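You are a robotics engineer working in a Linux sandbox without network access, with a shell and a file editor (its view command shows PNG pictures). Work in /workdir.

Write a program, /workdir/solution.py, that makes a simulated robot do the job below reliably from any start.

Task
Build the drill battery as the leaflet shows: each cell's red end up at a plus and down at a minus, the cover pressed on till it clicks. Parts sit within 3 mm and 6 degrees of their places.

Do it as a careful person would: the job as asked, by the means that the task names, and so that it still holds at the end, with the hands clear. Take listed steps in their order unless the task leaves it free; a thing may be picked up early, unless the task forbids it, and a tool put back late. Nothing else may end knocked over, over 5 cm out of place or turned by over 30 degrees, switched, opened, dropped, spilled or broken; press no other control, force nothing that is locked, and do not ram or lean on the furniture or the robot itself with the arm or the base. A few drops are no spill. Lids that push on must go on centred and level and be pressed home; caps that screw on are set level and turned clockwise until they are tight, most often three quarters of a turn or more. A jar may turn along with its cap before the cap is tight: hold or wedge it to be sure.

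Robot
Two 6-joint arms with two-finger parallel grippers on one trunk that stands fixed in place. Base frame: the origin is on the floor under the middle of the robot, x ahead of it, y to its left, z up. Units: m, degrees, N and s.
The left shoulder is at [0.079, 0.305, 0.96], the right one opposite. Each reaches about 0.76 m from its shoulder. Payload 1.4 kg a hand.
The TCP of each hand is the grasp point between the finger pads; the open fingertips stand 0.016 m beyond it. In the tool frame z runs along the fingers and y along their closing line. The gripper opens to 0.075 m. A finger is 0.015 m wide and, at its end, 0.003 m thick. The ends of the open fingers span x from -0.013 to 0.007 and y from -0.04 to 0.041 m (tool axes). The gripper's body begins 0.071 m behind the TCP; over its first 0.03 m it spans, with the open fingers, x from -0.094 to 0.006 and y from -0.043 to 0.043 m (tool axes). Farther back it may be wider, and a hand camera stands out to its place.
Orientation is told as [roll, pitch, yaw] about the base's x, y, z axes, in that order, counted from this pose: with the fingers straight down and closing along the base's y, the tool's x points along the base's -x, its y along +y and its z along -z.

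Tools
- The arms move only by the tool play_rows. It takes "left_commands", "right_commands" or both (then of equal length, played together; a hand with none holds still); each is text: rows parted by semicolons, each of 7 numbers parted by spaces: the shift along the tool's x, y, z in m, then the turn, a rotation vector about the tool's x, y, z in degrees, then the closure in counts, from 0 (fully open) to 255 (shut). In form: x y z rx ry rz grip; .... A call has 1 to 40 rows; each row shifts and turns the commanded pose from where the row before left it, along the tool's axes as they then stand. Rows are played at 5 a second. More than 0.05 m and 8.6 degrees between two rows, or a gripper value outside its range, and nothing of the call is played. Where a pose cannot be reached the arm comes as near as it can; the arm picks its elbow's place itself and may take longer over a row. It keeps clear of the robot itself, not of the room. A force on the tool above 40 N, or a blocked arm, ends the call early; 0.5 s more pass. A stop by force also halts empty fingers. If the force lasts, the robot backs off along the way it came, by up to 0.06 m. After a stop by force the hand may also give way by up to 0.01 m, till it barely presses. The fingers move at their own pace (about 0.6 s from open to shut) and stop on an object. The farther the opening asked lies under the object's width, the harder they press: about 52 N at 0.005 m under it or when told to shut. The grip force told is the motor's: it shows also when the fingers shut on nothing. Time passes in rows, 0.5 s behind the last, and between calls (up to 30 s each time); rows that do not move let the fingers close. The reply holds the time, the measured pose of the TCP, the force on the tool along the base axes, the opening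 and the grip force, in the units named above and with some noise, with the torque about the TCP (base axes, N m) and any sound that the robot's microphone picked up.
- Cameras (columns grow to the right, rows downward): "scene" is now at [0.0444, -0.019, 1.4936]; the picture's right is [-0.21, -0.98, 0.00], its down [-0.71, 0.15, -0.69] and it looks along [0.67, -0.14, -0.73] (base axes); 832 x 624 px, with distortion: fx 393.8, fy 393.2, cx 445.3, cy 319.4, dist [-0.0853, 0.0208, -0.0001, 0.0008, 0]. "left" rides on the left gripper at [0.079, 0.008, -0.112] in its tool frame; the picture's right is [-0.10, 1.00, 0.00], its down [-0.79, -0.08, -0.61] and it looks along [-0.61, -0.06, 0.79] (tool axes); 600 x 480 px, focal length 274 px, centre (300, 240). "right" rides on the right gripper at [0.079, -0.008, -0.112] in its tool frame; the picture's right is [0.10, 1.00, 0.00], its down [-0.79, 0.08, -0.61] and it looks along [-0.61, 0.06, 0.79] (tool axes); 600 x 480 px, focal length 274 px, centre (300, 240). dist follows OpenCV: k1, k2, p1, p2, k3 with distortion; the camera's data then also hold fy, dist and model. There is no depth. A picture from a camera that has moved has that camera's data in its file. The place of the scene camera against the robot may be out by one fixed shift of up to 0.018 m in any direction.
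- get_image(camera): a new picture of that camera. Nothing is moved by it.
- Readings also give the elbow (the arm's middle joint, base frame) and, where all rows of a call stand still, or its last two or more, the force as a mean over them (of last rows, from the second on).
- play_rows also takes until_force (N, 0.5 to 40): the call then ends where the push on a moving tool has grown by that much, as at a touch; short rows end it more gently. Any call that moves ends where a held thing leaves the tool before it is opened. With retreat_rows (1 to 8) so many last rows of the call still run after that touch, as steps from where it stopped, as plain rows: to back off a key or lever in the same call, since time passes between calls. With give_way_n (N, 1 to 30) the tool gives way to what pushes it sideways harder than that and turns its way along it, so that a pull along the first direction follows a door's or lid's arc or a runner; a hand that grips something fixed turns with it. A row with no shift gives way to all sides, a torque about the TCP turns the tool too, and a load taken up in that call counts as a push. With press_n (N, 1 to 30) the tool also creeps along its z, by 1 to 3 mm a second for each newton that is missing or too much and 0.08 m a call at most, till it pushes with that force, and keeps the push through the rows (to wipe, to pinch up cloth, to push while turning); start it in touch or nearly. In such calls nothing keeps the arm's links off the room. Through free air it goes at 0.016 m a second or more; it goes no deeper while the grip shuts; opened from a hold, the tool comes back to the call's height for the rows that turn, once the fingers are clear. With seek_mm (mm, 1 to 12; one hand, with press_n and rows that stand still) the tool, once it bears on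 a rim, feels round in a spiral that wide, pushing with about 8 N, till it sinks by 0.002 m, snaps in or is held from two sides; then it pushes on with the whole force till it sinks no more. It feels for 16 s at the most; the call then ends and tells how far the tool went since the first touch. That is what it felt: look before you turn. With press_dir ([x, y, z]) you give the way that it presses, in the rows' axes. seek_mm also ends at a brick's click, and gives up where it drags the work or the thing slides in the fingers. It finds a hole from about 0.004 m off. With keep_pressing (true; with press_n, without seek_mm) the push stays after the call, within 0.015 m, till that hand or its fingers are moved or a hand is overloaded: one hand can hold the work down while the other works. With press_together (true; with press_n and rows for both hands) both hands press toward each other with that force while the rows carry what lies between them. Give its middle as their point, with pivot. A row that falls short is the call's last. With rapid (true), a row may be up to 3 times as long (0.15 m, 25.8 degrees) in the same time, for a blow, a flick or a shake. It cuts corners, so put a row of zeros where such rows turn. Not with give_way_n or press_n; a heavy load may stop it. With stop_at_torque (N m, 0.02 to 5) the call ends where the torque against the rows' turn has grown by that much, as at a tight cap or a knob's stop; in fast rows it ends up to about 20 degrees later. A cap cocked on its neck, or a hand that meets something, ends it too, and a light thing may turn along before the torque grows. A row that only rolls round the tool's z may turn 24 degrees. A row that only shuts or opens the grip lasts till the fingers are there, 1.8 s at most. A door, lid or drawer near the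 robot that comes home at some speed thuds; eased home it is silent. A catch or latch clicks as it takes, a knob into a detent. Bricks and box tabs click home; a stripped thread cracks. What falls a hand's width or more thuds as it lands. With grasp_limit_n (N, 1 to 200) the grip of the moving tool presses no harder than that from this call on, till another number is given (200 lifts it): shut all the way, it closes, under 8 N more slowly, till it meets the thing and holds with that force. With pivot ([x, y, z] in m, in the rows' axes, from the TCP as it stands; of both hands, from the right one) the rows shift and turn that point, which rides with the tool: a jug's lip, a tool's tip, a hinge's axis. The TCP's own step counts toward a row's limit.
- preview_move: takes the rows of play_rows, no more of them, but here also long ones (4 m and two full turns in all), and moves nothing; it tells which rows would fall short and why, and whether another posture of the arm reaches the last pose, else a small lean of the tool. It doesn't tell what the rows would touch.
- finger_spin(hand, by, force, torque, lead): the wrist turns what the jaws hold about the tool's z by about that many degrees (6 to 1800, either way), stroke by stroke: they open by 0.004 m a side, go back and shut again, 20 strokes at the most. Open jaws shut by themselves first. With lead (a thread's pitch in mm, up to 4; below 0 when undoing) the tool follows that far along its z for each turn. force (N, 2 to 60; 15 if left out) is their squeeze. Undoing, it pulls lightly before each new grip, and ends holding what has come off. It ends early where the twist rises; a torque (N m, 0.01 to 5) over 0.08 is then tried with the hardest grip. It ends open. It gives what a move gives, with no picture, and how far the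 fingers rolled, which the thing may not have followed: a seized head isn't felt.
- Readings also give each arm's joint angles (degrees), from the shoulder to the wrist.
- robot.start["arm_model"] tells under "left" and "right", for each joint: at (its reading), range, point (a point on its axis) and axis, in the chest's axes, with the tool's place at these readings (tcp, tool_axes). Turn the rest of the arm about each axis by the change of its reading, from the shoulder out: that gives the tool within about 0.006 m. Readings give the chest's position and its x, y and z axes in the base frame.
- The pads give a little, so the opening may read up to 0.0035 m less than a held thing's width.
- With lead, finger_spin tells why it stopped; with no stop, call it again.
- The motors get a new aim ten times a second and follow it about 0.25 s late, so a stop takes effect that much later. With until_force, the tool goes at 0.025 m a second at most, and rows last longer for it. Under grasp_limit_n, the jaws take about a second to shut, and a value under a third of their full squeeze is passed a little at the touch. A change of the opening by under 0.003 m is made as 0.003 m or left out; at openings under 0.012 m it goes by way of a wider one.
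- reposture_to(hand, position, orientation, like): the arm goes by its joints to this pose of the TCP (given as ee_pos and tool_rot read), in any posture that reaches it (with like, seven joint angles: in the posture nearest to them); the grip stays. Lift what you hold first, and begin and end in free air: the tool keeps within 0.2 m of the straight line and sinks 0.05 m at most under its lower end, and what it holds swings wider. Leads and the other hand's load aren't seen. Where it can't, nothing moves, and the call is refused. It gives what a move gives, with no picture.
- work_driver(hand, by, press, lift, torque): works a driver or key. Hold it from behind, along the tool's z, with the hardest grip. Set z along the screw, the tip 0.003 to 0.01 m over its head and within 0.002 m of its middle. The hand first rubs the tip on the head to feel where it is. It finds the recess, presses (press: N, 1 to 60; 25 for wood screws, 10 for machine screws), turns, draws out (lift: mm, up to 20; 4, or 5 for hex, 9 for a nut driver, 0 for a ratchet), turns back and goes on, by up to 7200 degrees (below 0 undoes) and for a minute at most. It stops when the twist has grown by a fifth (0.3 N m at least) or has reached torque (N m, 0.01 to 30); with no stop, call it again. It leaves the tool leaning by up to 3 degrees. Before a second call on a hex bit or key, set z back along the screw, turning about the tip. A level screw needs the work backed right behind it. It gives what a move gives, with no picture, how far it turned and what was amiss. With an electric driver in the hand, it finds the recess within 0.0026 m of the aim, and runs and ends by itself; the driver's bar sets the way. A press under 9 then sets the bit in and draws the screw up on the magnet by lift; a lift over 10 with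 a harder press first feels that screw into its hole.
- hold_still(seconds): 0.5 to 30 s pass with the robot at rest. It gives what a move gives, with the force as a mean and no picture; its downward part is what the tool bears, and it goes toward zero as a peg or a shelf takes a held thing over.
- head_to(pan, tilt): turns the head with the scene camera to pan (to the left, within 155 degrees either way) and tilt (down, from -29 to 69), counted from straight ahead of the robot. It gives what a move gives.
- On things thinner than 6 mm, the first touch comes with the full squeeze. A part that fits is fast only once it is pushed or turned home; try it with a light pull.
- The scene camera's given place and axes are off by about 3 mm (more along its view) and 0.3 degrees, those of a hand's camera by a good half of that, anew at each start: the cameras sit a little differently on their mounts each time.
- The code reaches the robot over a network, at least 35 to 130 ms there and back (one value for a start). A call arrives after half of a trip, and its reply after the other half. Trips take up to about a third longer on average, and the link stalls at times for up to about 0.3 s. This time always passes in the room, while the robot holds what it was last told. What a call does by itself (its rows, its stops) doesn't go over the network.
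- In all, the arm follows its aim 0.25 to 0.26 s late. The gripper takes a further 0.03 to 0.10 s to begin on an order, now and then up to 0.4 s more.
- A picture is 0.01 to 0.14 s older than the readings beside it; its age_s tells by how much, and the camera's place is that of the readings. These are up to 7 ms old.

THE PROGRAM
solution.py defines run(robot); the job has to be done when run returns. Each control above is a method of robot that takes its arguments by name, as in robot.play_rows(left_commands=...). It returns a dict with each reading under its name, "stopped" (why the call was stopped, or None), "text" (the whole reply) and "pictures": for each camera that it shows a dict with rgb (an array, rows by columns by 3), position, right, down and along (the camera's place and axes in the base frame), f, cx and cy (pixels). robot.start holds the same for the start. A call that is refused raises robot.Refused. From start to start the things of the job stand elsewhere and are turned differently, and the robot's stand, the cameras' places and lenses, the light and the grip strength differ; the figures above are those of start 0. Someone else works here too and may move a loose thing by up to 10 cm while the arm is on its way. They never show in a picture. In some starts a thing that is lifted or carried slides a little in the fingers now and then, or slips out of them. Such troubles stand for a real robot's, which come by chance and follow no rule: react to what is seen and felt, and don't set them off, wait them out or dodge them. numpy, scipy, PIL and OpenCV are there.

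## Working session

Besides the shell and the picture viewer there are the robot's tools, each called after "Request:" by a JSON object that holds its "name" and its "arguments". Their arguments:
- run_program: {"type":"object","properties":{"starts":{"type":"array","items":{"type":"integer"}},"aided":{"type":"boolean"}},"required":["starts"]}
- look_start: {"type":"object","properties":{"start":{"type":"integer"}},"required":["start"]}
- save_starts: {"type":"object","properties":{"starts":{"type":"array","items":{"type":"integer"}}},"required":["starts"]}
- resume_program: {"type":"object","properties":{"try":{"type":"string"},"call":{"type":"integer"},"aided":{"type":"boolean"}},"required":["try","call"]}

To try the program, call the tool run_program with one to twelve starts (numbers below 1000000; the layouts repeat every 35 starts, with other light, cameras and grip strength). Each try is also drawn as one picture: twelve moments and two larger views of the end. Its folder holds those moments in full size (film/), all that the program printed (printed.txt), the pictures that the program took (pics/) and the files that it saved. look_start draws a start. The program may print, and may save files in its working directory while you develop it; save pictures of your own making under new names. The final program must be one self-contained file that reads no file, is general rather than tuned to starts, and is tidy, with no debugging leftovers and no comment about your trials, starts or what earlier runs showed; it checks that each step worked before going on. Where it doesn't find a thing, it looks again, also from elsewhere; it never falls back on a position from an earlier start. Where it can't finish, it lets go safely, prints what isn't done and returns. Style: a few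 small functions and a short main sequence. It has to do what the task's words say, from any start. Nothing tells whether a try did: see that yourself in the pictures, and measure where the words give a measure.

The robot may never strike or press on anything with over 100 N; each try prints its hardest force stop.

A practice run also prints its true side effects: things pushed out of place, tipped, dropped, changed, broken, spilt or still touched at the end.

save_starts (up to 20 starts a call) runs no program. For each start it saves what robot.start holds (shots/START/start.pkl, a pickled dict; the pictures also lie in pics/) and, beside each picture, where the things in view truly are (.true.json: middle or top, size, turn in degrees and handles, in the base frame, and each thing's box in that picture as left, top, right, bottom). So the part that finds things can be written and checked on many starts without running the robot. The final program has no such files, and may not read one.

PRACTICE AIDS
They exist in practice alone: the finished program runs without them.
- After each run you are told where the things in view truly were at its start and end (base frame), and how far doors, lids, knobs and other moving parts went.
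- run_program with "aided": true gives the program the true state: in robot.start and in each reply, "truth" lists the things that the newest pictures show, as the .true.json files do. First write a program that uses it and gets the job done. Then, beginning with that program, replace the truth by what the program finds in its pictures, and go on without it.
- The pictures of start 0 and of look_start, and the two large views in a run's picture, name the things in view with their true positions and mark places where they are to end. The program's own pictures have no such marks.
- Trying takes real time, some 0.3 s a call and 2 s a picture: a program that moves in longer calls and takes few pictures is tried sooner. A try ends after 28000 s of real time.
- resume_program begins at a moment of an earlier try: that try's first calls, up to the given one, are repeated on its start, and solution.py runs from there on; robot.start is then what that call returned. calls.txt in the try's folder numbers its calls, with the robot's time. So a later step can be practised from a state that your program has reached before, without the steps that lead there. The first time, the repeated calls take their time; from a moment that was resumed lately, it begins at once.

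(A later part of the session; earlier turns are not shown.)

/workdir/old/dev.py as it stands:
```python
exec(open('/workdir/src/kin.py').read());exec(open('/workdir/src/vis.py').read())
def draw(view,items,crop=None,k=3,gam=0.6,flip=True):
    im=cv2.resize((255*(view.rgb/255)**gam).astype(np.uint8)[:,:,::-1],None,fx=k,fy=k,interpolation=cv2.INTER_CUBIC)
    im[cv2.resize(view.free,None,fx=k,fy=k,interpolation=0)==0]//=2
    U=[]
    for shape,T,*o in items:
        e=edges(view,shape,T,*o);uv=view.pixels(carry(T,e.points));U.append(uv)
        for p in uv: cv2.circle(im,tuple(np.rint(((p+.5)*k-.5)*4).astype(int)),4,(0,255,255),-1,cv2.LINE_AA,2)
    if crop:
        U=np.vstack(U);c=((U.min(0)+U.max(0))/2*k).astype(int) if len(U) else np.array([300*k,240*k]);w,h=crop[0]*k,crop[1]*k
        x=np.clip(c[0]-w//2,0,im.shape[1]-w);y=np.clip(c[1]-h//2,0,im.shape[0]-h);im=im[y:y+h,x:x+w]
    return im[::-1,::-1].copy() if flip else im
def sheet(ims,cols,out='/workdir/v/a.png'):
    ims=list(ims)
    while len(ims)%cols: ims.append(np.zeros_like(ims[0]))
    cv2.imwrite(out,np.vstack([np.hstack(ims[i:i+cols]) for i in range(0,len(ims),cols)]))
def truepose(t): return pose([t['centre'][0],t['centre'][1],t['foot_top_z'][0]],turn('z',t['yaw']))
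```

```bash
cd /workdir && awk -F'[][ ]' '$2>=305 && $2<=347' runs/020_start11/notes.txt | cut -c1-220; echo; awk -F'[][ ]' '$2>=505 && $2<=541' runs/020_start18/notes.txt | cut -c1-220; cat t9.py t27.py t26.py
```

```text
[311 487] held  board 0.48 [ 0.1  0.2  0.1  0.2 -0.   0.1]
[311 487] sight case 0.48 [ 1.2  2.5  0.1  0.   0.1 -0.1]
[311 487] aim [-3.  -2.   7.7 -1.7 -0.4 -0.5]
[319 495] held  board 0.47 [ 0.   0.2  0.   0.2 -0.   0.2]
[319 495] sight case 0.45 [-0.5 -0.6  0.1  0.   0.1 -0. ]
[319 495] aim [ 1.9  0.1  5.6 -1.  -2.  -0.7]
[328 505] edge 0.009 BLOCKED [-6.3  2.2 10.9 -1.  -0.7 -0.8] [-0.1, 0.2, 2.5]
[329 524] TEXT None ['the left tool went since the first touch: [-0.0022, 0.0001, -0.0008]']
[329 524] felt 0.009 IN [-13.2  11.8   4.6   5.3   4.2  -1.3] [-14.4, 3.2, 9.2]
[332 526] wide 0.5919735685921889 0.5887443098206818 [-0.9  1.3 -0.  -0.2  0.   0.5]
[332 526] rough 0.59
[332 526] sight case 0.46 [-0.1  1.1  0.3  0.4 -0.1 -0.5]
[332 526] inspect  board [0.37 0.58 0.33]
[332 526] SETBACK the link board does not sit in its place
[333 539] travel left arch 0 gap 0.027 [-50.  -5. 103.  72.  90.   0.]
[336 548] chart case 0.68 [532.3   6.3 743.    0.    0.  174.9]
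[336 548] chart link board 0.49 [767.1 562.9 740.    0.    0.  170.9]
[336 548] chart cover 0.73 [ 408.3 -155.5  740.     0.     0.    98.5]
[336 548] survey 1 [('case', [532.0, 6.0]), ('cover', [408.0, -156.0]), ('eaflet', [687.0, -18.0]), ('mat', [562.0, -18.0]), (' block', [546.0, -315.0]), (' block', [545.0, 223.0])]
[338 560] chart case 0.71 [532.8   8.  743.    0.    0.  174.9]
[338 560] chart link board 0.49 [ 777.   540.4  740.    -0.    -0.  -107.2]
[338 560] chart cover 0.74 [ 408.9 -153.7  740.     0.     0.    99.8]
[338 560] survey 1 [('case', [533.0, 8.0]), ('cover', [409.0, -154.0]), ('eaflet', [693.0, -16.0]), ('mat', [563.0, -18.0]), (' block', [548.0, -315.0]), (' block', [545.0, 223.0])]
[340 569] chart case 0.69 [533.4   7.4 743.    0.    0.  175. ]
[340 569] chart link board 0.5 [765.  557.6 740.    0.    0.  179.5]
[340 569] chart cover 0.74 [ 408.3 -155.3  740.     0.     0.    98.9]
[340 569] survey 1 [('case', [533.0, 7.0]), ('cover', [408.0, -155.0]), ('eaflet', [689.0, -19.0]), ('mat', [561.0, -19.0]), (' block', [548.0, -315.0]), (' block', [543.0, 224.0])]
[342 578] chart case 0.7 [531.3   7.5 743.    0.    0.  174.9]
[342 578] chart link board 0.43 [454.4  81.8 740.    0.    0.  126.7]
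[342 578] chart cover 0.74 [ 409.1 -152.9  740.     0.     0.   100.3]
[342 578] survey 1 [('case', [531.0, 7.0]), ('cover', [409.0, -153.0]), ('eaflet', [692.0, -18.0]), ('mat', [562.0, -19.0]), (' block', [546.0, -315.0]), (' block', [542.0, 222.0])]
[342 578] travel left arch 0 gap 0.057 [32. 52. 55. 54. 90.  3.]
[344 594] rough 0.70
[344 594] sight case 0.53 [ 1.4 -0.8 -1.   0.1 -0.3  0.3]
[344 594] wide 0.12370122434116428 0.33893662164702626 [-92.   22.9   0.5  -0.    0.4  32. ]
[344 594] rough 0.34
[344 594] sight  board 0.00 [-92.   22.9   0.5  -0.    0.4  32. ]
[344 594] travel left arch 0 gap 0.015 [-50.  -5. 103.  72.  90.   0.]
[345 603] travel right arch 0 gap 0.058 [23. 28. 92. 54. 89.  6.]
[347 609] rough 0.77
[347 609] sight cover 0.90 [-1.4 -0.9 -0.9  0.3  0.4 -0.9]
[347 609] SETBACK no link board is found

[505 942] rough 0.87
[505 942] sight  board 0.48 [-0.6 -0.9  0.5 -0.1  0.  -0. ]
[506 944] reach [ 1.9 -0.2  0.3  0.1  0.4 -0.1]
[506 944] grasp [ 1.9 -0.2  0.3  0.1  0.4 -0.1]
[507 945] width 0.0211
[509 947] held  board 0.52 [-0.2  0.5  0.1 -0.2 -0.   0.2]
[509 947] travel left arch 0 gap 0.031 [34. 47. 59. 76. 90. 47.]
[511 953] held  board 0.57 [ 0.  -0.1 -0.1  0.4 -0.  -0. ]
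[511 953] rough 0.71
[511 953] sight case 0.48 [ 1.4 -1.   0.3  0.1 -0.5 -0. ]
[513 957] held  board 0.53 [ 0.   0.1 -0.   0.1  0.  -0. ]
[513 957] sight case 0.60 [-0.8  0.2 -0.7  0.   0.   0.1]
[513 957] aim [ 3.1  0.3 -3.5  0.6 -0.7 -0.2]
[517 961] held  board 0.54 [-0.  0.  0.  0.  0. -0.]
[517 961] sight case 0.58 [ 0.4 -0.9 -0.2 -0.   0.   0.2]
[517 961] aim [ 0.1  1.  -3.3  0.5 -0.1 -0.2]
[520 963] held  board 0.55 [-0.  0.  0. -0. -0. -0.]
[520 963] sight case 0.60 [0.2 0.2 0.3 0.  0.  0. ]
[520 963] aim [ 0.4  0.4 -3.2  0.4 -0.2 -0.2]
[522 966] edge 0.009 OK [-0.   0.4  1.3  0.4 -0.4 -0.2] [0.6, 0.1, 4.4]
[525 969] rough 0.86
[525 969] sight case 0.56 [ 0.4  0.6 -0.2  0.2  0.  -0.2]
[525 969] inspect  board [0.85 0.23 0.56]
[525 969] == take cover right cost 0.8 0.032 tilt 5 [ 276.4 -100.3  740.     0.     0.   111.8] [372.1  39.5 763.    0.2  -0.1 105.2]
[525 969] travel left arch 0 gap 0.019 [-50.  -5. 103.  72.  90.   0.]
[526 979] travel right arch 0 gap 0.043 [ 39.  12. 118.  42.  90.  18.]
[528 985] rough 0.76
[528 985] sight cover 0.86 [-1.2 -1.6 -0.2  0.2 -0.  -0.3]
[530 987] rough 0.74
[530 987] sight cover 0.84 [-1.1  0.3 -0.1  0.1 -0.1 -0.2]
[531 989] reach [-1.   0.1  1.   0.  -0.2 -0. ]
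[531 989] grasp [-1.   0.1  1.   0.  -0.2 -0. ]
[532 990] width 0.0314
[534 992] held cover 0.68 [ 0.1  0.7  0.   0.1  0.2 -0. ]
[534 992] travel right arch 22 gap -0.002 [44. 66. 14. 93. 91. 29.]
[536 1000] held cover 0.69 [-0.   0.4  0.1  0.4  0.1 -0. ]
[536 1000] wide 0.30008081506970735 0.299040140699728 [-2.3 -0.2  0.  -0.   0.2 -0.1]
[536 1000] rough 0.30
[536 1000] sight case 0.00 [ 0.  0.  0. -0. -0. -0.]
[536 1000] SETBACK the case is not where it was
[537 1004] travel right arch 22 gap -0.000 [-50.  -5. 103.  72.  90.   0.]
[540 1013] chart case 0.5 [480.6  27.  743.    0.    0.   89.9]
[540 1013] survey 0 [('case', [481.0, 27.0]), ('eaflet', [538.0, -46.0]), ('mat', [410.0, -88.0]), (' block', [447.0, -310.0]), (' block', [378.0, 216.0]), ('d down', [348.0, 84.0])]
[540 1013] SETBACK the cover cannot be brought to its place in this grip
from dev import *
# t9.py RUN:call ... ; draws logged fits
ims=[];Ls={}
for a in sys.argv[1:]:
    if a.startswith('runs'): r=a;Ls.setdefault(r,fits(load(r)));continue
    c=int(a);G=[f for f in Ls[r] if f['call']==c];v=view_of(G[0])
    items=[(thing_of(f).shape(),f['fit'].pose) for f in G]
    ims.append(label(draw(v,items[:1] if os.environ.get('ONE') else items,(210,200) if os.environ.get('ONE') else (320,240),3 if os.environ.get('ONE') else 2),c))
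sheet(ims,2)
from dev import *
ims=[]
for a in sys.argv[1:]:
    if a.startswith('runs'): L=load(a);continue
    c,*xy=a.split(',');l=[l for l in L if l[0]=='pic' and l[-1]==int(c)][0];v=View(l[2])
    im=(255*(v.rgb/255)**0.7).astype(np.uint8)[:,:,::-1]
    if l[1]=='scene':
        u,w=v.pixels(carry(inv(v.pose),[(int(xy[0])/1e3,int(xy[1])/1e3,0.76)]))[0].astype(int)
        im=cv2.resize(im[w-40:w+40,u-53:u+53],(426,320),interpolation=cv2.INTER_CUBIC)
    else: im=cv2.resize(im[80:400,87:513][::-1,::-1],(426,320))
    ims.append(label(im.copy(),a))
sheet(ims,3)
import pickle,sys
L=pickle.load(open(sys.argv[1]+'/log.pkl','rb'));a,b=map(int,sys.argv[2:4]);names=sys.argv[4].split(',')
prev={}
for l in L:
    if l[0]=='pic' and a<=l[-1]<=b and l[3]:
        s=[(t['name'][-5:],[round(1000*x) for x in t['centre']],t['yaw'],t['tilt']) for t in l[3] if any(n in t['name'] for n in names) and not(t['name'].endswith('cell') and t['tilt'] in(0,180) and t['centre'][2]<0.7685 and 'all' not in names)]
        print(l[-1],l[1],s)
```

```bash
cd /workdir && python t26.py runs/020_start18 520 545 case,board,cover; python t26.py runs/020_start11 300 345 case,board; awk -F'[][ ]' '$2>=285 && $2<=311' runs/020_start11/notes.txt | cut -c1-220; python t27.py runs/020_start11 306 311 319 332 344 runs/020_start18 536
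```

```text
520 left [(' case', [366, 45, 771], 105.0, 0), ('board', [366, 44, 825], 105.0, 1), ('cover', [271, -92, 770], 111.0, 0)]
525 left [(' case', [365, 45, 771], 105.0, 0), ('board', [365, 45, 815], 105.0, 0), ('cover', [271, -92, 770], 111.0, 0)]
528 right [(' case', [365, 45, 771], 105.0, 0), ('board', [365, 45, 815], 105.0, 0), ('cover', [271, -92, 770], 111.0, 0)]
530 right [(' case', [365, 45, 771], 105.0, 0), ('board', [365, 45, 815], 105.0, 0), ('cover', [271, -92, 770], 111.0, 0)]
534 right [(' case', [365, 45, 771], 105.0, 0), ('board', [365, 45, 815], 105.0, 0), ('cover', [269, -94, 828], 111.0, 0)]
536 right [(' case', [365, 45, 771], 105.0, 0), ('board', [289, 15, 769], 113.0, 3), ('cover', [390, 60, 839], 104.0, 4)]
540 scene [(' case', [365, 45, 771], 105.0, 0), ('board', [286, 14, 767], 113.0, 2), ('cover', [239, -469, 968], 39.0, 3)]
542 scene [(' case', [365, 45, 771], 105.0, 0), ('board', [286, 14, 767], 113.0, 2), ('cover', [239, -469, 968], 39.0, 3)]
544 scene [(' case', [365, 45, 771], 105.0, 0), ('board', [286, 14, 767], 113.0, 2), ('cover', [239, -469, 967], 39.0, 2)]
301 left [(' case', [528, 12, 771], 176.0, 0), ('board', [524, -9, 870], 175.0, 1)]
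303 left [(' case', [528, 12, 771], 176.0, 0), ('board', [531, 9, 830], 174.0, 1)]
311 left [(' case', [528, 12, 771], 176.0, 0), ('board', [532, 11, 836], 175.0, 2)]
319 left [(' case', [528, 12, 771], 176.0, 0), ('board', [527, 10, 834], 174.0, 2)]
332 left [(' case', [528, 11, 771], 175.0, 0), ('board', [535, -25, 811], 162.0, 25)]
336 scene [(' case', [528, 11, 771], 175.0, 0), ('board', [515, -72, 759], 171.0, 110)]
338 scene [(' case', [528, 11, 771], 175.0, 0), ('board', [515, -72, 759], 171.0, 110)]
340 scene [(' case', [528, 11, 771], 175.0, 0), ('board', [515, -72, 759], 171.0, 110)]
342 scene [(' case', [528, 11, 771], 175.0, 0), ('board', [515, -72, 759], 171.0, 110)]
344 left [(' case', [528, 11, 771], 175.0, 0), ('board', [515, -72, 759], 171.0, 110)]
[285 441] held end up 0.61 [ 0.  -0.   0.  -0.  -0.1 -0. ]
[285 441] sight case 0.57 [ 0.2 -0.5  0.5 -0.1  0.  -0.1]
[285 441] aim [ 0.  -0.7 -1.7 -0.6  0.1  0.7]
[287 445] edge 0.0258 OK [-2.1 -1.2 15.1 -0.6  0.3  0.7] [0.9, 0.3, 3.8]
[290 448] rough 0.81
[290 448] sight case 0.55 [ 0.4  0.3 -0.1 -0.1 -0.2  0. ]
[290 448] inspect end up [0.77 0.49 0.32]
[290 448] == take link board left cost 5.3 0.021 tilt 57 [428.3 219.5 740.   -0.   -0.  -96. ] [533.9   6.9 789.2   0.4  -0.5 175.2]
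[290 448] travel right arch 0 gap 0.039 [-50.  -5. 103.  72.  90.   0.]
[291 455] travel left arch 0 gap 0.036 [  9.   9. 154. -39.  92.   3.]
[293 461] rough 0.78
[293 461] sight  board 0.51 [ 0.   3.1  0.4 -0.5 -0.1  1.4]
[295 463] rough 0.75
[295 463] sight  board 0.43 [ 0.2 -1.2 -0.2  0.2 -0.1  0.1]
[296 464] reach [ 0.4 -0.3  1.1  0.7 -0.1 -0.2]
[296 464] grasp [ 0.4 -0.3  1.1  0.7 -0.1 -0.2]
[297 465] width 0.0212
[299 467] held  board 0.36 [ 0.5 -0.3 -0.4 -0.  -0.  -0.1]
[299 467] travel left arch 3 gap 0.028 [ 21.  67.  33.  59.  35. -61.]
[301 476] held  board 0.51 [ 0.  -1.   0.   0.5 -0.3  0.4]
[301 476] rough 0.73
[301 476] sight case 0.57 [ 4.9 -0.6 -1.3  0.3 -0.1 -0.1]
[303 479] held  board 0.49 [-0.  -0.3 -0.  -0.2 -0.1 -0.1]
[303 479] sight case 0.46 [ 0.4 -1.3 -0.1  0.   0.1  0.4]
[303 479] aim [-2.3  0.3  2.  -0.8  0.2 -0.6]
[311 487] held  board 0.48 [ 0.1  0.2  0.1  0.2 -0.   0.1]
[311 487] sight case 0.48 [ 1.2  2.5  0.1  0.   0.1 -0.1]
[311 487] aim [-3.  -2.   7.7 -1.7 -0.4 -0.5]Traceback (most recent call last):
  File "/workdir/t27.py", line 5, in <module>
    c,*xy=a.split(',');l=[l for l in L if l[0]=='pic' and l[-1]==int(c)][0];v=View(l[2])
                         ~~~~~~~~~~~~~~~~~~~~~~~~~~~~~~~~~~~~~~~~~~~~~~~^^^
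IndexError: list index out of range
```

```bash
cd /workdir && cat dev.py t40.py
```

```text
import pickle,sys,glob,os,json,time
for _f in sorted(glob.glob('/workdir/parts/[a-y]_*.py')): exec(compile(open(_f).read(),_f,'exec'))
np.set_printoptions(precision=4,suppress=True,linewidth=170)
def draw(view,items,crop=None,k=3,gam=0.6,flip=True,gap=0.002):
    im=cv2.resize((255*(view.rgb/255)**gam).astype(np.uint8)[:,:,::-1],None,fx=k,fy=k,interpolation=cv2.INTER_CUBIC)
    m=cv2.resize(view.free,None,fx=k,fy=k,interpolation=0)==0
    im[m]=im[m]*[1,.7,.7]
    U=[]
    for shape,T,*o in items:
        e=visible_edges(view,shape,T,o[0] if o else (),gap);uv=view.pixels(carry(T,e.points));U.append(uv)
        for p in uv: cv2.circle(im,tuple(np.rint(((p+.5)*k-.5)*4).astype(int)),3 if k>1 else 1,(0,255,255),-1,cv2.LINE_AA,2)
    if crop:
        U=np.vstack(U) if U else [];c=((U.min(0)+U.max(0))/2*k).astype(int) if len(U) else np.array([300*k,240*k],int);w,h=int(crop[0]*k),int(crop[1]*k)
        x=np.clip(c[0]-w//2,0,im.shape[1]-w);y=np.clip(c[1]-h//2,0,im.shape[0]-h);im=im[y:y+h,x:x+w]
    return im[::-1,::-1].copy() if flip else im
def label(im,t): cv2.putText(im,str(t),(4,16),0,0.5,(0,255,255),1,cv2.LINE_AA);return im
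def sheet(ims,cols,out='/workdir/v/a.png'):
    ims=list(ims)
    while len(ims)%cols: ims.append(np.zeros_like(ims[0]))
    cv2.imwrite(out,np.vstack([np.hstack(ims[i:i+cols]) for i in range(0,len(ims),cols)]))
def truepose(t): return shift(t['centre'][0],t['centre'][1],t['foot_top_z'][0])@turn('z',t['yaw'] if t['name']!='battery cell' else 0)
def readpose(r,side): return pose(r[side+'_ee_pos'],Rotation.from_euler('xyz',r[side+'_tool_rot'],degrees=True))@DOWN
def mm(T): t=twist(T);return np.r_[t[:3]*1000,np.degrees(t[3:])].round(1)
def load(d):
    L=pickle.load(open(d+'/log.pkl','rb'))
    for l in L:
        if l[0]=='pic': l[2]['rgb']=cv2.imdecode(l[2]['rgb'],1)
    return L
def surveys(): return sorted(glob.glob('/workdir/runs/008_*')+glob.glob('/workdir/runs/009_*'),key=lambda d:int(d.split('start')[1]))
class FakeRobot:
    def __init__(s,k=0): s.start=pickle.load(open(f'/workdir/shots/{k}/start.pkl','rb'))
KINDS={k.name:k for k in (BLOCK,CASE,BOARD,COVER,MAT,LEAFLET,PLUS_CELL,MINUS_CELL)}
def tilt_of(p): return round(float(np.degrees(np.arccos(-p.grasp[2,2]))*np.sign(-p.grasp[2,0] or 1)*-1))
def note(*a): pass
def keep(*a): pass
def trace(*a): pass
def fits(L,tags=('sight','held')):
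    out=[];pic=None
    for l in L:
        if l[0]=='pic': pic=l
        if l[0] in tags:
            out.append(dict(tag=l[0],thing=l[1],arm=l[2],free=l[3],fit=Fit(*l[4]),rough=Fit(*l[5]),prior=l[6],call=l[-1],pic=pic[2],truth=pic[3]))
    return out
def view_of(f):
    v=View(f['pic']);v.free=np.unpackbits(f['free']).reshape(v.free.shape);return v
def thing_of(f):
    t=Thing(KINDS[f['thing']['kind']],f['thing']['pose']);t.parts=[(KINDS[k],s) for k,s in f['thing']['parts']];return t
from dev import *
# truth of held cell against case, vs estimate, at each aim
r=sys.argv[1];a,b=map(int,sys.argv[2:4])
L=load(r);F=fits(L)
for f in F:
    if f['tag']=='held' and a<=f['call']<=b and f['truth']:
        g=[g for g in F if g['call']==f['call'] and g['tag']=='sight']
        if not g: continue
        rel=inv(g[0]['fit'].pose)@f['fit'].pose
        case=[t for t in f['truth'] if t['name']=='battery case']
        if not case: continue
        C=truepose(case[0]);cells=[t for t in f['truth'] if t['name']=='battery cell']
        est=(rel@CENTRE)[:3,3]
        P=carry(inv(C),[t['centre'] for t in cells]);k=norm(P-est,axis=1).argmin()
        cam=inv(g[0]['fit'].pose)[:3,3]
        print(f['call'],'est',(est*1000).round(1),'true-est',((P[k]-est)*1000).round(1),'lean est %.1f'%lean_of(rel),'true',cells[k]['tilt'],'foot est',(rel[:2,3]*1000).round(1),'cam',(cam*1000).round(), case[0]['centre'],case[0]['yaw'])
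```

```bash
cd /workdir && awk -F'[][ ]' '$2<=45' runs/020_start11/notes.txt | cut -c1-250; grep -h "== take" runs/020_*/notes.txt | grep -v cell | cut -c1-160; cat t18.py
```

```text
[0 0] travel left arch 0 gap 0.109 [-50.  -5. 103.  72.  90.   0.]
[1 3] travel right arch 0 gap 0.110 [-50.  -5. 103.  72.  90.   0.]
[4 9] chart case 0.83 [ 575.9 -110.6  743.    -0.    -0.  -178.2]
[4 9] chart link board 0.85 [427.7 219.9 740.   -0.   -0.  -96.2]
[4 9] chart cover 0.74 [ 408.6 -154.5  740.     0.     0.   100. ]
[4 9] survey 0 [('case', [576.0, -111.0]), (' board', [428.0, 220.0]), ('cover', [409.0, -155.0]), ('eaflet', [690.0, -17.0]), ('mat', [560.0, -17.0]), (' block', [550.0, -313.0]), (' block', [545.0, 224.0]), ('end up', [699.0, -294.0]), ('end up', [
[4 9] travel left arch 0 gap 0.068 [12. 29. 91. 54. 90. -3.]
[6 20] rough 0.81
[6 20] sight  board 0.48 [ 3.3 -2.5 -0.5 -1.1 -0.3  2.8]
[6 20] travel left arch 0 gap 0.038 [37. 53. 64. 24. 84. -5.]
[8 23] rough 0.80
[8 23] sight case 0.71 [ 2.6 -2.   2.4  1.2 -0.1  1. ]
[8 23] errors left [ 0.07  0.11 -0.05 -0.46  0.4  -2.61 -0.22 -1.6   1.    0.23  0.06  0.01]
[8 23] travel left arch 0 gap 0.038 [-50.  -5. 103.  72.  90.   0.]
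[9 30] travel right arch 0 gap 0.058 [23. 29. 91. 55. 89. -7.]
[11 36] rough 0.76
[11 36] sight cover 0.86 [10.1  0.3  2.1 -0.3 -1.   1.7]
[11 36] travel right arch 0 gap 0.057 [21. 49. 59. 51. 91.  5.]
[13 39] rough 0.82
[13 39] sight case 0.73 [-1.1  4.6 -0.3 -0.5  0.3  1.6]
[13 39] errors right [-0.06 -0.01  0.05  0.5   1.19  1.49  2.62 -1.78 -1.8  -0.05 -0.04  0.05]
[13 39] == take case right cost 0.9 0.005 tilt 20 [ 576.2 -112.   742.9    0.3    0.2 -176.8] [541.8  12.7 743.    0.    0.  180. ]
[13 39] travel right arch 0 gap 0.053 [ 22.  41.  76.  42.  85. -12.]
[15 43] rough 0.79
[15 43] sight case 0.75 [-1.8 -2.4 -0.4  0.1  0.5 -0.2]
[17 45] rough 0.75
[17 45] sight case 0.75 [-0.3 -0.7  0.1  0.1  0.1  0. ]
[18 47] reach [-0.8 -0.6 -1.2 -0.   0.   0.1]
[18 47] grasp [-0.8 -0.6 -1.2 -0.   0.   0.1]
[19 48] width 0.0041
[21 50] held case 0.73 [ 0.8  1.3  0.6  0.  -0.5  0.9]
[21 50] travel right arch 0 gap 0.039 [38. 51. 59. 49. 92.  6.]
[23 53] held case 0.64 [0.2 0.2 0.3 0.  0.  0. ]
[26 58] set down [ 1.5 -0.1  1.8  0.  -0.2  0.1]
[28 60] travel right arch 0 gap 0.015 [-50.  -5. 103.  72.  90.   0.]
[31 68] chart case 0.85 [ 540.4   14.1  743.    -0.    -0.  -178.9]
[31 68] chart link board 0.86 [428.3 219.5 740.   -0.   -0.  -96. ]
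[31 68] chart cover 0.75 [ 408.5 -154.1  740.     0.     0.    98.9]
[31 68] survey 0 [('case', [540.0, 14.0]), (' board', [428.0, 220.0]), ('cover', [409.0, -154.0]), ('eaflet', [692.0, -18.0]), ('mat', [561.0, -19.0]), (' block', [549.0, -314.0]), (' block', [545.0, 224.0]), ('end up', [698.0, -294.0]), ('d down', [
[31 68] == take cell with its red end down right cost 1.2 0.022 tilt 40 [ 592.1 -266.4  742.     0.     0.     0. ] [590.6   2.7 762.8   0.    0.   31.1]
[31 68] travel right arch 0 gap 0.044 [ 5. 37. 93. 10. 92.  1.]
[33 78] sight d down 0.62 [-7.7 -1.4  4.1 -0.  -0.1  0. ]
[35 80] sight d down 0.64 [ 1.1 -1.6 -1.6 -0.   0.   0. ]
[36 82] reach [ 0.1 -0.9 -0.1  0.1 -0.1  0.2]
[36 82] grasp [ 0.1 -0.9 -0.1  0.1 -0.1  0.2]
[37 83] width 0.0209
[39 85] held d down 0.71 [ 0.9 -1.2 -0.8  0.3 -0.1 -0. ]
[39 85] travel right arch 0 gap 0.020 [30. 54. 60. 26. 88. -3.]
[41 89] held d down 0.61 [ 0.   0.   0.   0.2 -0.1 -0. ]
[41 89] rough 0.87
[41 89] sight case 0.77 [-4.4  0.9 -0.2 -0.2  0.1 -1.2]
[43 91] held d down 0.63 [-0.  -0.1  0.   0.1 -0.  -0. ]
[43 91] sight case 0.74 [-0.8 -0.2  0.1  0.1  0.  -0.1]
[43 91] aim [-1.9 -3.7 -2.7 -0.   0.5 -0.1]
[45 93] held d down 0.64 [ 0.  -0.   0.  -0.1 -0.  -0. ]
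[45 93] sight case 0.74 [ 0.2 -0.5  0.6 -0.   0.   0. ]
[45 93] aim [-0.3 -1.3 -2.4 -0.2  0.2  2.3]
[13 39] == take case left cost 1.0 0.008 tilt 15 [490.8  70.4 743.    0.1  -0.3   6.8] [514.8  41.8 743.    0.    0.  -89. ]
[297 491] == take link board left cost 0.6 0.021 tilt 20 [413.3 211.5 740.    0.    0.  -85.8] [512.5  46.5 789.3   0.1  -0.1 -89.2]
[324 537] == take cover left cost 0.6 0.032 tilt 20 [406.7 -95.9 740.   -0.   -0.  -95.6] [510.6  46.7 764.4  -0.3  -0.2 -89.8]
[13 39] == take case right cost 0.9 0.005 tilt 20 [ 576.2 -112.   742.9    0.3    0.2 -176.8] [541.8  12.7 743.    0.    0.  180. ]
[290 448] == take link board left cost 5.3 0.021 tilt 57 [428.3 219.5 740.   -0.   -0.  -96. ] [533.9   6.9 789.2   0.4  -0.5 175.2]
[13 41] == take case left cost 1.9 0.005 tilt 40 [ 536.8   29.3  743.     0.2    0.9 -164. ] [536.5 101.2 743.    0.    0.  -44.2]
[332 535] == take link board left cost 1.5 0.021 tilt 5 [418.5 256.2 740.    0.    0.   76.1] [539.5 103.6 789.2  -0.   -0.1 -43.6]
[352 565] == take cover left cost 1.4 0.032 tilt 35 [ 417.3 -158.2  740.    -0.    -0.   -98.9] [535.5 102.1 763.2   0.3   0.8 -44. ]
[13 43] == take case right cost 1.1 0.008 tilt 5 [390.  -61.1 742.8   0.2   0.5 -84. ] [371.6  37.4 743.    0.    0.  105.5]
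[501 936] == take link board left cost 1.0 0.021 tilt 0 [261.2 265.9 740.    0.    0.   92.2] [371.7  38.1 788.5  -0.5  -0.1 105.1]
[525 969] == take cover right cost 0.8 0.032 tilt 5 [ 276.4 -100.3  740.     0.     0.   111.8] [372.1  39.5 763.    0.2  -0.1 105.2]
[551 1052] == take cover right cost 0.6 0.032 tilt 10 [ 276.9 -101.8  741.4    0.6    0.1  111.3] [277.    4.9 763.6   0.    0.  115. ]
[581 1145] == take cover left cost 1.2 0.032 tilt 5 [ 275.5 -102.6  740.4   -1.5   -1.8  111.4] [276.6   4.9 763.6   0.    0.  115. ]
[618 1276] == take cover right cost 1.6 0.032 tilt 15 [ 273.1 -102.9  741.3   -0.1    0.3  110.8] [276.4   6.7 763.6   0.    0.  114.9]
[645 1363] == take cover left cost 1.8 0.032 tilt 5 [ 271.6 -106.1  739.5    0.4    0.8  111.5] [276.2   8.6 763.6   0.    0.  111.7]
[13 40] == take case right cost 1.5 0.008 tilt 35 [593.4 -10.7 743.2   0.1  -0.4 110.5] [ 549.3 -120.8  743.     0.     0.    45. ]
[563 920] == take link board right cost 0.8 0.021 tilt 20 [435.7  69.2 740.    0.    0.   79.8] [ 547.6 -107.4  789.1   -0.3   -0.4   51.2]
[586 951] == take cover right cost 2.2 0.032 tilt 5 [ 429.7 -156.1  740.    -0.    -0.   -94.8] [ 549.  -110.7  764.1   -0.5    0.4   51.1]
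[13 40] == take case right cost 0.9 0.008 tilt 15 [504.   30.8 743.1   0.2   0.5  50.3] [487.9 -32.3 743.    0.    0.    1.6]
[303 455] == take link board left cost 0.7 0.021 tilt 20 [370.  289.1 740.    0.    0.   95. ] [491.3 -35.1 789.6  -0.1  -0.3   2.9]
[329 493] == take cover right cost 0.9 0.032 tilt 25 [ 359.3 -108.5  740.     0.     0.   -89.8] [490.9 -35.1 764.9   0.4   0.5   2.1]
from dev import *
W=pickle.load(open('v/worlds.pkl','rb'))
f=lambda p:'%s%.1f/%d/%d'%(p.arm.side[0],p.cost,-tilt_of(p),p.arm.joints(p.goal@p.grasp)[2]) if p.arm else '--'
class J(Job):
    def approach(s,*a): return True
    def take(s,thing,plan):
        print(f(plan),'w%.0f'%(plan.grip.width*1000) if plan.grip.width>.04 else '',end=' ');s.things.remove(thing);s.t=thing;plan.arm.held=inv(plan.grasp);plan.arm.width=plan.grip.width;plan.arm.load=thing
    def set_down(s,arm,goal):
        s.t.pose=goal;s.things.append(s.t);arm.load=None;print('->',mm(goal)[[0,1]].round(),'' if upright(goal) else 'lying',end=' ')
    def survey(s): pass
    def look_over(s,*a): raise Setback('unreachable')
    def search(s,*a): pass
    def lower(s,*a): pass
    press_home=lower
    def release(s,arm): arm.load=None
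    def inspect(s,arm,kind,seat): s.case.parts.append((kind,seat))
def world(s):
    job=J(FakeRobot());job.things=[Thing(KINDS[n],p) for n,p in W[s]]
    job.case,job.board,job.cover=[job.loose(k)[0] for k in (CASE,BOARD,COVER)];return job
if __name__=='__main__':
  for s in W:
    if len(sys.argv)>1 and str(s) not in sys.argv: continue
    job=world(s);t0=time.time()
    print(s,end=': ');job.place_case();print('(%.0fs) |'%(time.time()-t0),end=' ')
    for k in range(12): job.fit(k)
    print('%.0fs'%(time.time()-t0))
```

View /workdir/runs/020_start11/film.png

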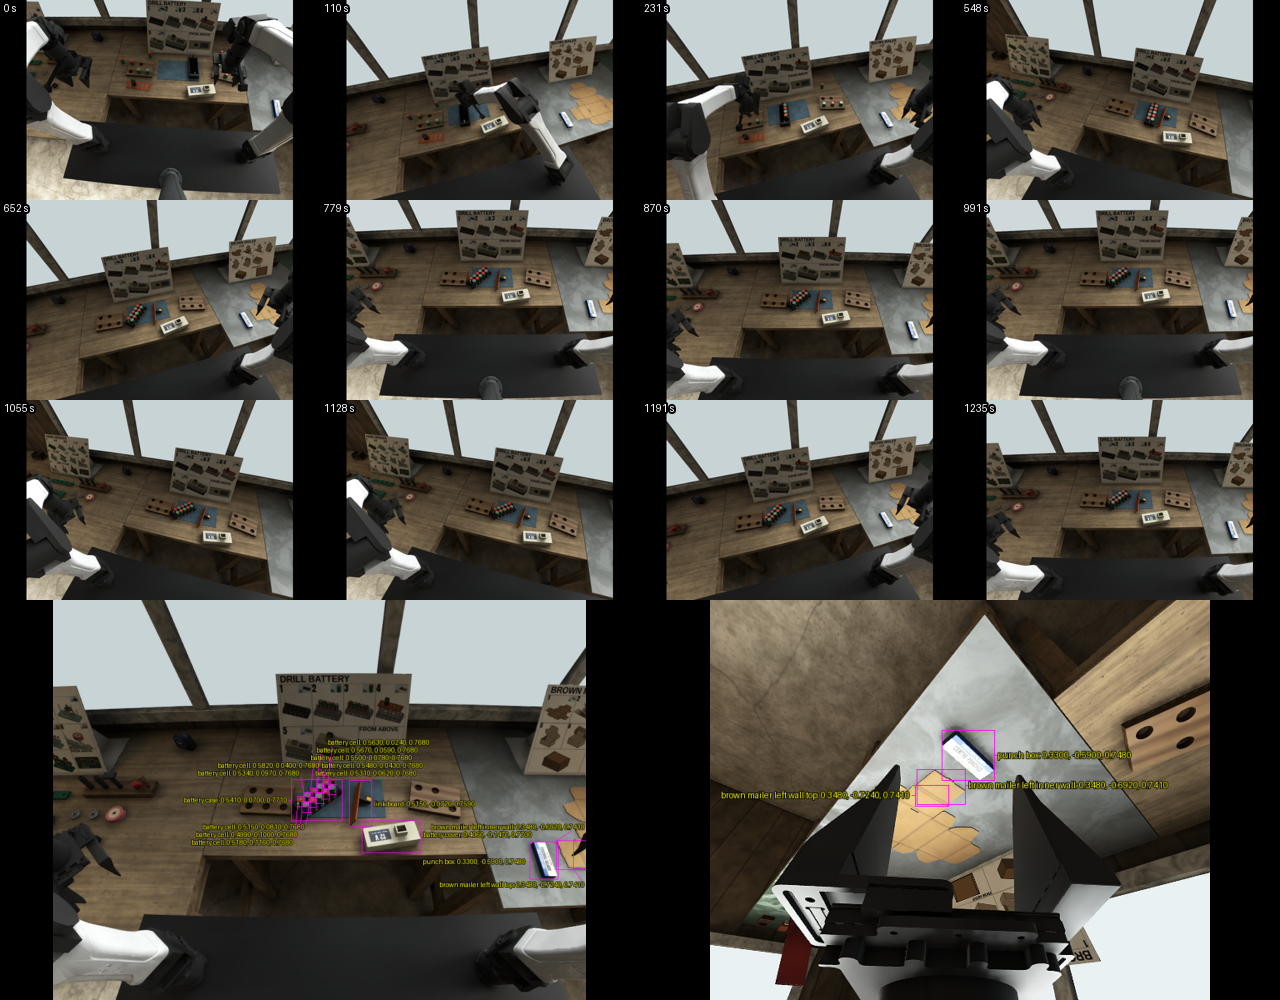

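```bash
cd /workdir && awk -F'[][ ]' '$2>=296 && $2<=385' runs/020_start3/notes.txt | grep -v -E "rough|chart" | cut -c1-200; python t40.py runs/020_start3 296 385
```

```text
[299 468] held end up 0.62 [-0.1  0.3 -0.1  0.4 -0.1  0. ]
[299 468] sight case 0.54 [ 5.1  0.   0.3  0.  -0.   0.1]
[299 468] aim [ 0.8  3.9 -4.5  0.  -0.6  4.1]
[307 478] held end up 0.68 [-0.1  0.3  0.   0.1 -0.1  0. ]
[307 478] sight case 0.55 [-0.5 -0.4 -0.4 -0.   0.1  0.4]
[307 478] aim [  3.5  10.8  -4.3  -0.8   1.7 -13.1]
[316 488] edge 0.0258 BLOCKED [ 12.1  19.5  25.    0.8  -0.1 -27.3] [-9.9, 6.6, 6.2]
[317 492] TEXT None ['the left tool went since the first touch: [0.0071, -0.0081, -0.0014]']
[317 492] felt 0.0258 STUCK [ 30.9  14.5  22.5   0.8  -5.8 -27.7] [0.8, -2.9, 7.2]
[317 492] SETBACK the cell with its red end up does not go in
[318 494] travel left arch 6 gap 0.018 [-50.  -5. 103.  72.  90.   0.]
[321 504] survey 0 [('case', [547.0, -111.0]), (' board', [437.0, 69.0]), ('cover', [429.0, -150.0]), ('eaflet', [695.0, -62.0]), ('mat', [567.0, -60.0]), (' block', [524.0, -336.0]), (' block', [552.
[321 504] travel left arch 0 gap 0.027 [ 45.  61.  48.  23. 109.  12.]
[323 520] held end up 0.28 [ 0.  -0.4  2.9 -0.2  0.   0. ]
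[323 520] sight case 0.50 [-1.7  2.2 -1.   0.3 -0.4 -0.2]
[324 520] swung 0.46 against 0.29
[324 520] held end up 0.46 [-12.9   0.7  -1.5   0.2  20.4  -0. ]
[324 520] sight case 0.48 [ 0.1  0.3  0.1  0.   0.  -0. ]
[324 520] aim [-9.4 18.6 -5.6  0.4 19.5  1.1]
[332 530] held end up 0.47 [-0.   0.   0.2  0.1 -0.  -0. ]
[332 530] sight case 0.34 [-0.2  1.3  0.5 -0.   0.4 -0.3]
[332 530] aim [  1.7  10.5 -21.9   0.6  -4.5  -2.6]
[340 538] held end up 0.51 [ 0.   0.1 -0.   0.1 -0.  -0. ]
[340 538] sight case 0.45 [ 4.4  0.8 -0.3 -0.   0.2  0.4]
[340 538] aim [ -3.1   1.7 -27.4   0.5  -7.1 -12.8]
[349 549] edge 0.043 OK [  7.    9.9  35.2  -0.8 -14.2 -17.8] [-6.1, 3.8, 11.3]
[351 552] held end up 0.45 [-0.   0.2 -0.   0.1 -0.1 -0. ]
[351 552] sight case 0.37 [-5.4  0.5 -0.8  0.  -0.  -0.4]
[351 552] aim [18.2 15.4 -5.5 -1.  -5.5  1.3]
[359 561] held end up 0.49 [ 0.  -0.2  0.1  0.  -0.   0. ]
[359 561] sight case 0.37 [-1.2  1.5 -2.5  0.   0.1 -0.8]
[359 561] aim [  8.5  15.   12.1   3.9 -15.8   0.4]
[367 569] held end up 0.41 [-0.   0.1  0.  -0.  -0.1 -0. ]
[367 569] sight case 0.33 [ 1.6 -0.3 -0.   0.   0.  -0. ]
[367 569] aim [  7.2  11.3  16.1   6.9 -17.4  -0.2]
[375 578] TEXT stopped in row 3 (left hand): the force on the tool passed its limit at 40 N (the readings are from after the stop); the commanded pose is now the measured one ['stops so far: 1, the ha
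[375 578] SETBACK the left arm stopped in row 3 (left hand): the force on the tool passed its limit at 40 N (the readings are from after the stop); the commanded pose is now the measured one
[376 580] TEXT None ['stops so far: 1, the hardest at 40 N']
[376 580] travel left arch 0 gap -0.016 [-50.  -5. 103.  72.  90.   0.]
[377 588] TEXT None ['stops so far: 1, the hardest at 40 N']
[378 589] TEXT None ['stops so far: 1, the hardest at 40 N']
[380 590] survey 0 [('case', [546.0, -110.0]), (' board', [436.0, 69.0]), ('cover', [430.0, -156.0]), ('eaflet', [698.0, -61.0]), ('mat', [571.0, -61.0]), (' block', [524.0, -337.0]), (' block', [552.
[380 590] travel left arch 0 gap 0.030 [ 23.  48.  97. -34. 114.   6.]
[381 604] TEXT None ['stops so far: 1, the hardest at 40 N']
[382 604] held end up 0.40 [-0.   0.8 -0.3  0.3 -0.1  0. ]
[383 607] TEXT None ['stops so far: 1, the hardest at 40 N']
[384 608] TEXT None ['stops so far: 1, the hardest at 40 N']
[385 609] TEXT None ['stops so far: 1, the hardest at 40 N']
299 est [  4.4 -11.3  51.8] true-est [ 0.3 -2.3  0.2] lean est 1.0 true 1 foot est [  4.6 -11.6] cam [-39. 118.  86.] [0.537, -0.124, 0.771] 46.0
307 est [ 12.2 -12.9  52.1] true-est [-0.4 -2.2 -0.1] lean est 1.4 true 1 foot est [ 11.9 -12.4] cam [  9. 122.  92.] [0.537, -0.124, 0.771] 46.0
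323 est [ 17.7 -10.4  69.6] true-est [-0.   2.8 -2.6] lean est 1.4 true 15 foot est [ 17.9 -10.8] cam [-19. 121. 100.] [0.537, -0.115, 0.771] 51.0
324 est [16.8 -5.3 66.6] true-est [ 0.9 -2.3  0.4] lean est 19.1 true 15 foot est [15.   1.5] cam [-19. 121. 100.] [0.537, -0.115, 0.771] 51.0
332 est [ 9.4 -9.7 51.5] true-est [ 0.7 -2.7  1.5] lean est 5.0 true 9 foot est [ 10.  -11.5] cam [-19. 121.  29.] [0.537, -0.115, 0.771] 51.0
340 est [-0.2 -6.4 45.9] true-est [ 0.8 -2.2  1.1] lean est 7.5 true 11 foot est [ 0.3 -9.2] cam [ -4. 126.  18.] [0.537, -0.115, 0.771] 51.0
351 est [ 19.9 -25.1  50.9] true-est [ 0.8 -2.   1.1] lean est 6.1 true 10 foot est [ 20.1 -27.3] cam [-17. 103.  26.] [0.537, -0.115, 0.771] 51.0
359 est [ 14.1 -12.5  67.5] true-est [ 0.8 -1.2  1.5] lean est 16.8 true 21 foot est [ 17.1 -17.9] cam [-17. 110.  19.] [0.537, -0.115, 0.771] 51.0
367 est [  9.  -11.9  71.2] true-est [ 0.3 -1.2  1.8] lean est 19.2 true 23 foot est [ 13.1 -17.6] cam [-19. 110.  20.] [0.537, -0.115, 0.771] 51.0
```

```bash
cd /workdir && awk -F'[][ ]' '($2>=335 && $2<=362)||($2>=385 && $2<=458)' runs/020_start18/notes.txt | grep -v -E "rough|chart|survey" | cut -c1-200; python t40.py runs/020_start18 335 458
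```

```text
[340 632] held d down 0.50 [ 0.1 -0.   0.   0.  -0.1 -0. ]
[340 632] sight case 0.54 [-1.6  1.2 -0.6 -0.   0.  -0.3]
[340 632] aim [-1.7 10.1 -2.7  0.1  0.5 -3.2]
[348 642] held d down 0.52 [ 0.1 -0.  -0.  -0.1 -0.1 -0. ]
[348 642] sight case 0.55 [ 0.5  0.7  0.   0.  -0.  -0.1]
[348 642] aim [ 0.8  7.6 -2.5 -0.1  0.  -3.5]
[357 654] edge 0.0258 BLOCKED [-0.2 10.3 26.3 -0.4 -0.2 -3. ] [-3.4, -0.9, 12.6]
[358 671] TEXT None ['the left tool went since the first touch: [0.001, -0.0003, -0.0002]']
[358 671] felt 0.0258 STUCK [ 1.6  8.5 26.5  0.3 -2.3 -2.5] [5.1, -1.6, 11.5]
[358 671] SETBACK the cell with its red end down does not go in
[359 673] travel left arch 0 gap 0.033 [-50.  -5. 103.  72.  90.   0.]
[362 681] travel left arch 3 gap 0.023 [51. 50. 62. 57. 89. -7.]
[387 728] grasp [10.7 -9.8  6.2  0.   0.  -0.1]
[388 729] width 0.0213
[390 731] held d down 0.54 [ -0.4 -10.3   1.4  -0.    0.   -0. ]
[390 731] travel left arch 3 gap 0.023 [ 34.  32.  91.  59.  76. -88.]
[392 736] swung 0.56 against 0.46
[392 736] held d down 0.56 [ 2.9 -0.  -2.7  0.1 -1.1  0. ]
[392 736] sight case 0.63 [-0.4  3.1  0.1  0.7  0.4  0.2]
[394 740] held d down 0.56 [-0.1 -0.  -0.   0.   0.2 -0. ]
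[394 740] sight case 0.63 [ 0.5  0.2 -0.2  0.  -0.   0.1]
[394 740] aim [ 3.2 -2.7  4.3  0.9  0.7  0.2]
[402 749] held d down 0.52 [ 0.   0.1  0.1  0.   0.  -0. ]
[402 749] sight case 0.64 [-0.2 -0.4  0.3 -0.   0.   0.1]
[402 749] aim [  2.7 -10.5  -6.2   3.5  -0.2   2. ]
[410 757] held d down 0.40 [ 0.   0.1  0.   0.2 -0.  -0. ]
[410 757] sight case 0.62 [-1.9  1.8  0.  -0.   0.  -0.4]
[410 757] aim [ -3.7 -12.7  -7.4   3.4   1.7   3.4]
[419 769] edge 0.043 BLOCKED [  3.6 -19.3  39.9   3.6  -0.3  13. ] [6.0, -2.2, 12.8]
[420 786] TEXT None ['the left tool went since the first touch: [-0.0007, -0.0012, 0.0]']
[420 786] felt 0.043 STUCK [  2.6 -18.   40.    5.3  -0.7  13. ] [0.2, -1.5, 9.6]
[420 786] SETBACK the cell with its red end down does not go in
[421 787] travel left arch 0 gap 0.033 [-50.  -5. 103.  72.  90.   0.]
[424 797] travel left arch 0 gap 0.027 [ 34.  32.  90.  61.  77. -89.]
[426 816] held d down 0.51 [-0.  -0.1 -0.1 -0.2  0.1  0. ]
[426 816] sight case 0.64 [-0.3  3.  -0.   0.5  0.3  0.5]
[428 820] held d down 0.49 [-0.  -0.  -0.  -0.   0.1 -0. ]
[428 820] sight case 0.64 [ 0.3  0.2 -0.2  0.  -0.   0. ]
[428 820] aim [ -1.7 -19.   -2.5  -1.    0.3  -0. ]
[436 829] held d down 0.46 [ 0.   0.1  0.   0.1  0.  -0. ]
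[436 829] sight case 0.63 [ 1.2 -1.8  0.2 -0.   0.   0.3]
[436 829] aim [ -0.9 -16.5  -4.5   5.   -0.4   0. ]
[444 838] held d down 0.46 [ 0.   0.  -0.   0.1 -0.  -0. ]
[444 838] sight case 0.64 [-0.1  0.4  0.1  0.   0.  -0. ]
[444 838] aim [ -1.3 -14.9  -2.5   5.9  -0.7   2.8]
[453 850] edge 0.043 BLOCKED [ -3.2 -16.1  41.3  11.7  -1.7   2.9] [2.5, -3.8, 11.2]
[454 855] TEXT stopped in row 2 (left hand): it sank and bears again, or is held from two sides; the commanded pose is now the measured one ['the left tool went since the first touch: [0.0042, 0.002, 
[454 855] felt 0.043 IN [ -6.3 -10.4  24.4  14.7  -1.5   3.2] [-0.1, 1.0, 0.6]
[456 857] held d down 0.40 [ 0.   0.1  0.   0.1 -0.  -0. ]
[456 857] sight case 0.60 [-0.6  1.9 -0.2  0.1 -0.  -0.2]
[456 857] aim [ 0.5 -1.7 -1.4 -0.3 -0.2 -0.2]
[458 861] held d down 0.39 [ 0.   0.  -0.   0.1 -0.  -0. ]
[458 861] sight case 0.60 [-0.1 -0.2  0.2  0.   0.   0. ]
[458 861] aim [-0.  -1.8 -1.5 -0.1 -0.1 -0.9]
340 est [ 32.9 -18.9  53.6] true-est [-0.7 -0.1 -0.6] lean est 0.3 true 180 foot est [ 32.8 -19. ] cam [118.  48. 163.] [0.365, 0.046, 0.771] 105.0
348 est [ 29.5 -18.8  53.8] true-est [-1.5 -0.1  0.2] lean est 0.8 true 179 foot est [ 29.3 -19. ] cam [116.  48. 163.] [0.365, 0.046, 0.771] 105.0
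392 est [30.7  0.8 88.7] true-est [ 1.1 -2.1  3.3] lean est 0.9 true 178 foot est [30.8  1.1] cam [106. -89. 195.] [0.366, 0.046, 0.771] 105.0
394 est [ 24.5 -10.   77.8] true-est [ 1.3 -2.1  3.2] lean est 1.8 true 179 foot est [ 24.2 -10.6] cam [102. -96. 186.] [0.366, 0.046, 0.771] 105.0
402 est [31.2 -4.5 67.1] true-est [ 1.5 -1.1  2.9] lean est 4.3 true 176 foot est [30.  -5.6] cam [116. -86. 174.] [0.366, 0.046, 0.771] 105.0
410 est [36.7 -7.  65.8] true-est [ 1.5 -1.2  3.2] lean est 4.5 true 177 foot est [36.1 -8.5] cam [121. -84. 176.] [0.366, 0.046, 0.771] 105.0
426 est [41.6 -3.9 92.1] true-est [ 2.4 -1.7  2.9] lean est 1.0 true 179 foot est [42. -4.] cam [116. -93. 200.] [0.366, 0.045, 0.771] 105.0
428 est [39.1 -2.7 70.7] true-est [ 2.  -2.1  3.3] lean est 0.3 true 178 foot est [39.2 -2.8] cam [115. -92. 178.] [0.366, 0.045, 0.771] 105.0
436 est [38.5 -2.6 68.7] true-est [ 1.7 -2.   3.3] lean est 5.8 true 175 foot est [36.8 -4. ] cam [123. -85. 175.] [0.366, 0.045, 0.771] 105.0
444 est [38.  -3.7 70.7] true-est [ 1.9 -1.8  3.3] lean est 6.8 true 174 foot est [36.1 -5.3] cam [128. -81. 176.] [0.366, 0.045, 0.771] 105.0
456 est [ 23.6 -14.7  54.9] true-est [ 2.1 -1.5  3.1] lean est 0.6 true 178 foot est [ 23.3 -14.8] cam [ 101. -104.  161.] [0.366, 0.045, 0.771] 105.0
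458 est [ 24.  -15.   54.8] true-est [ 2.6 -1.5  3.2] lean est 0.8 true 178 foot est [ 23.8 -15.1] cam [ 100. -105.  161.] [0.366, 0.045, 0.771] 105.0
```

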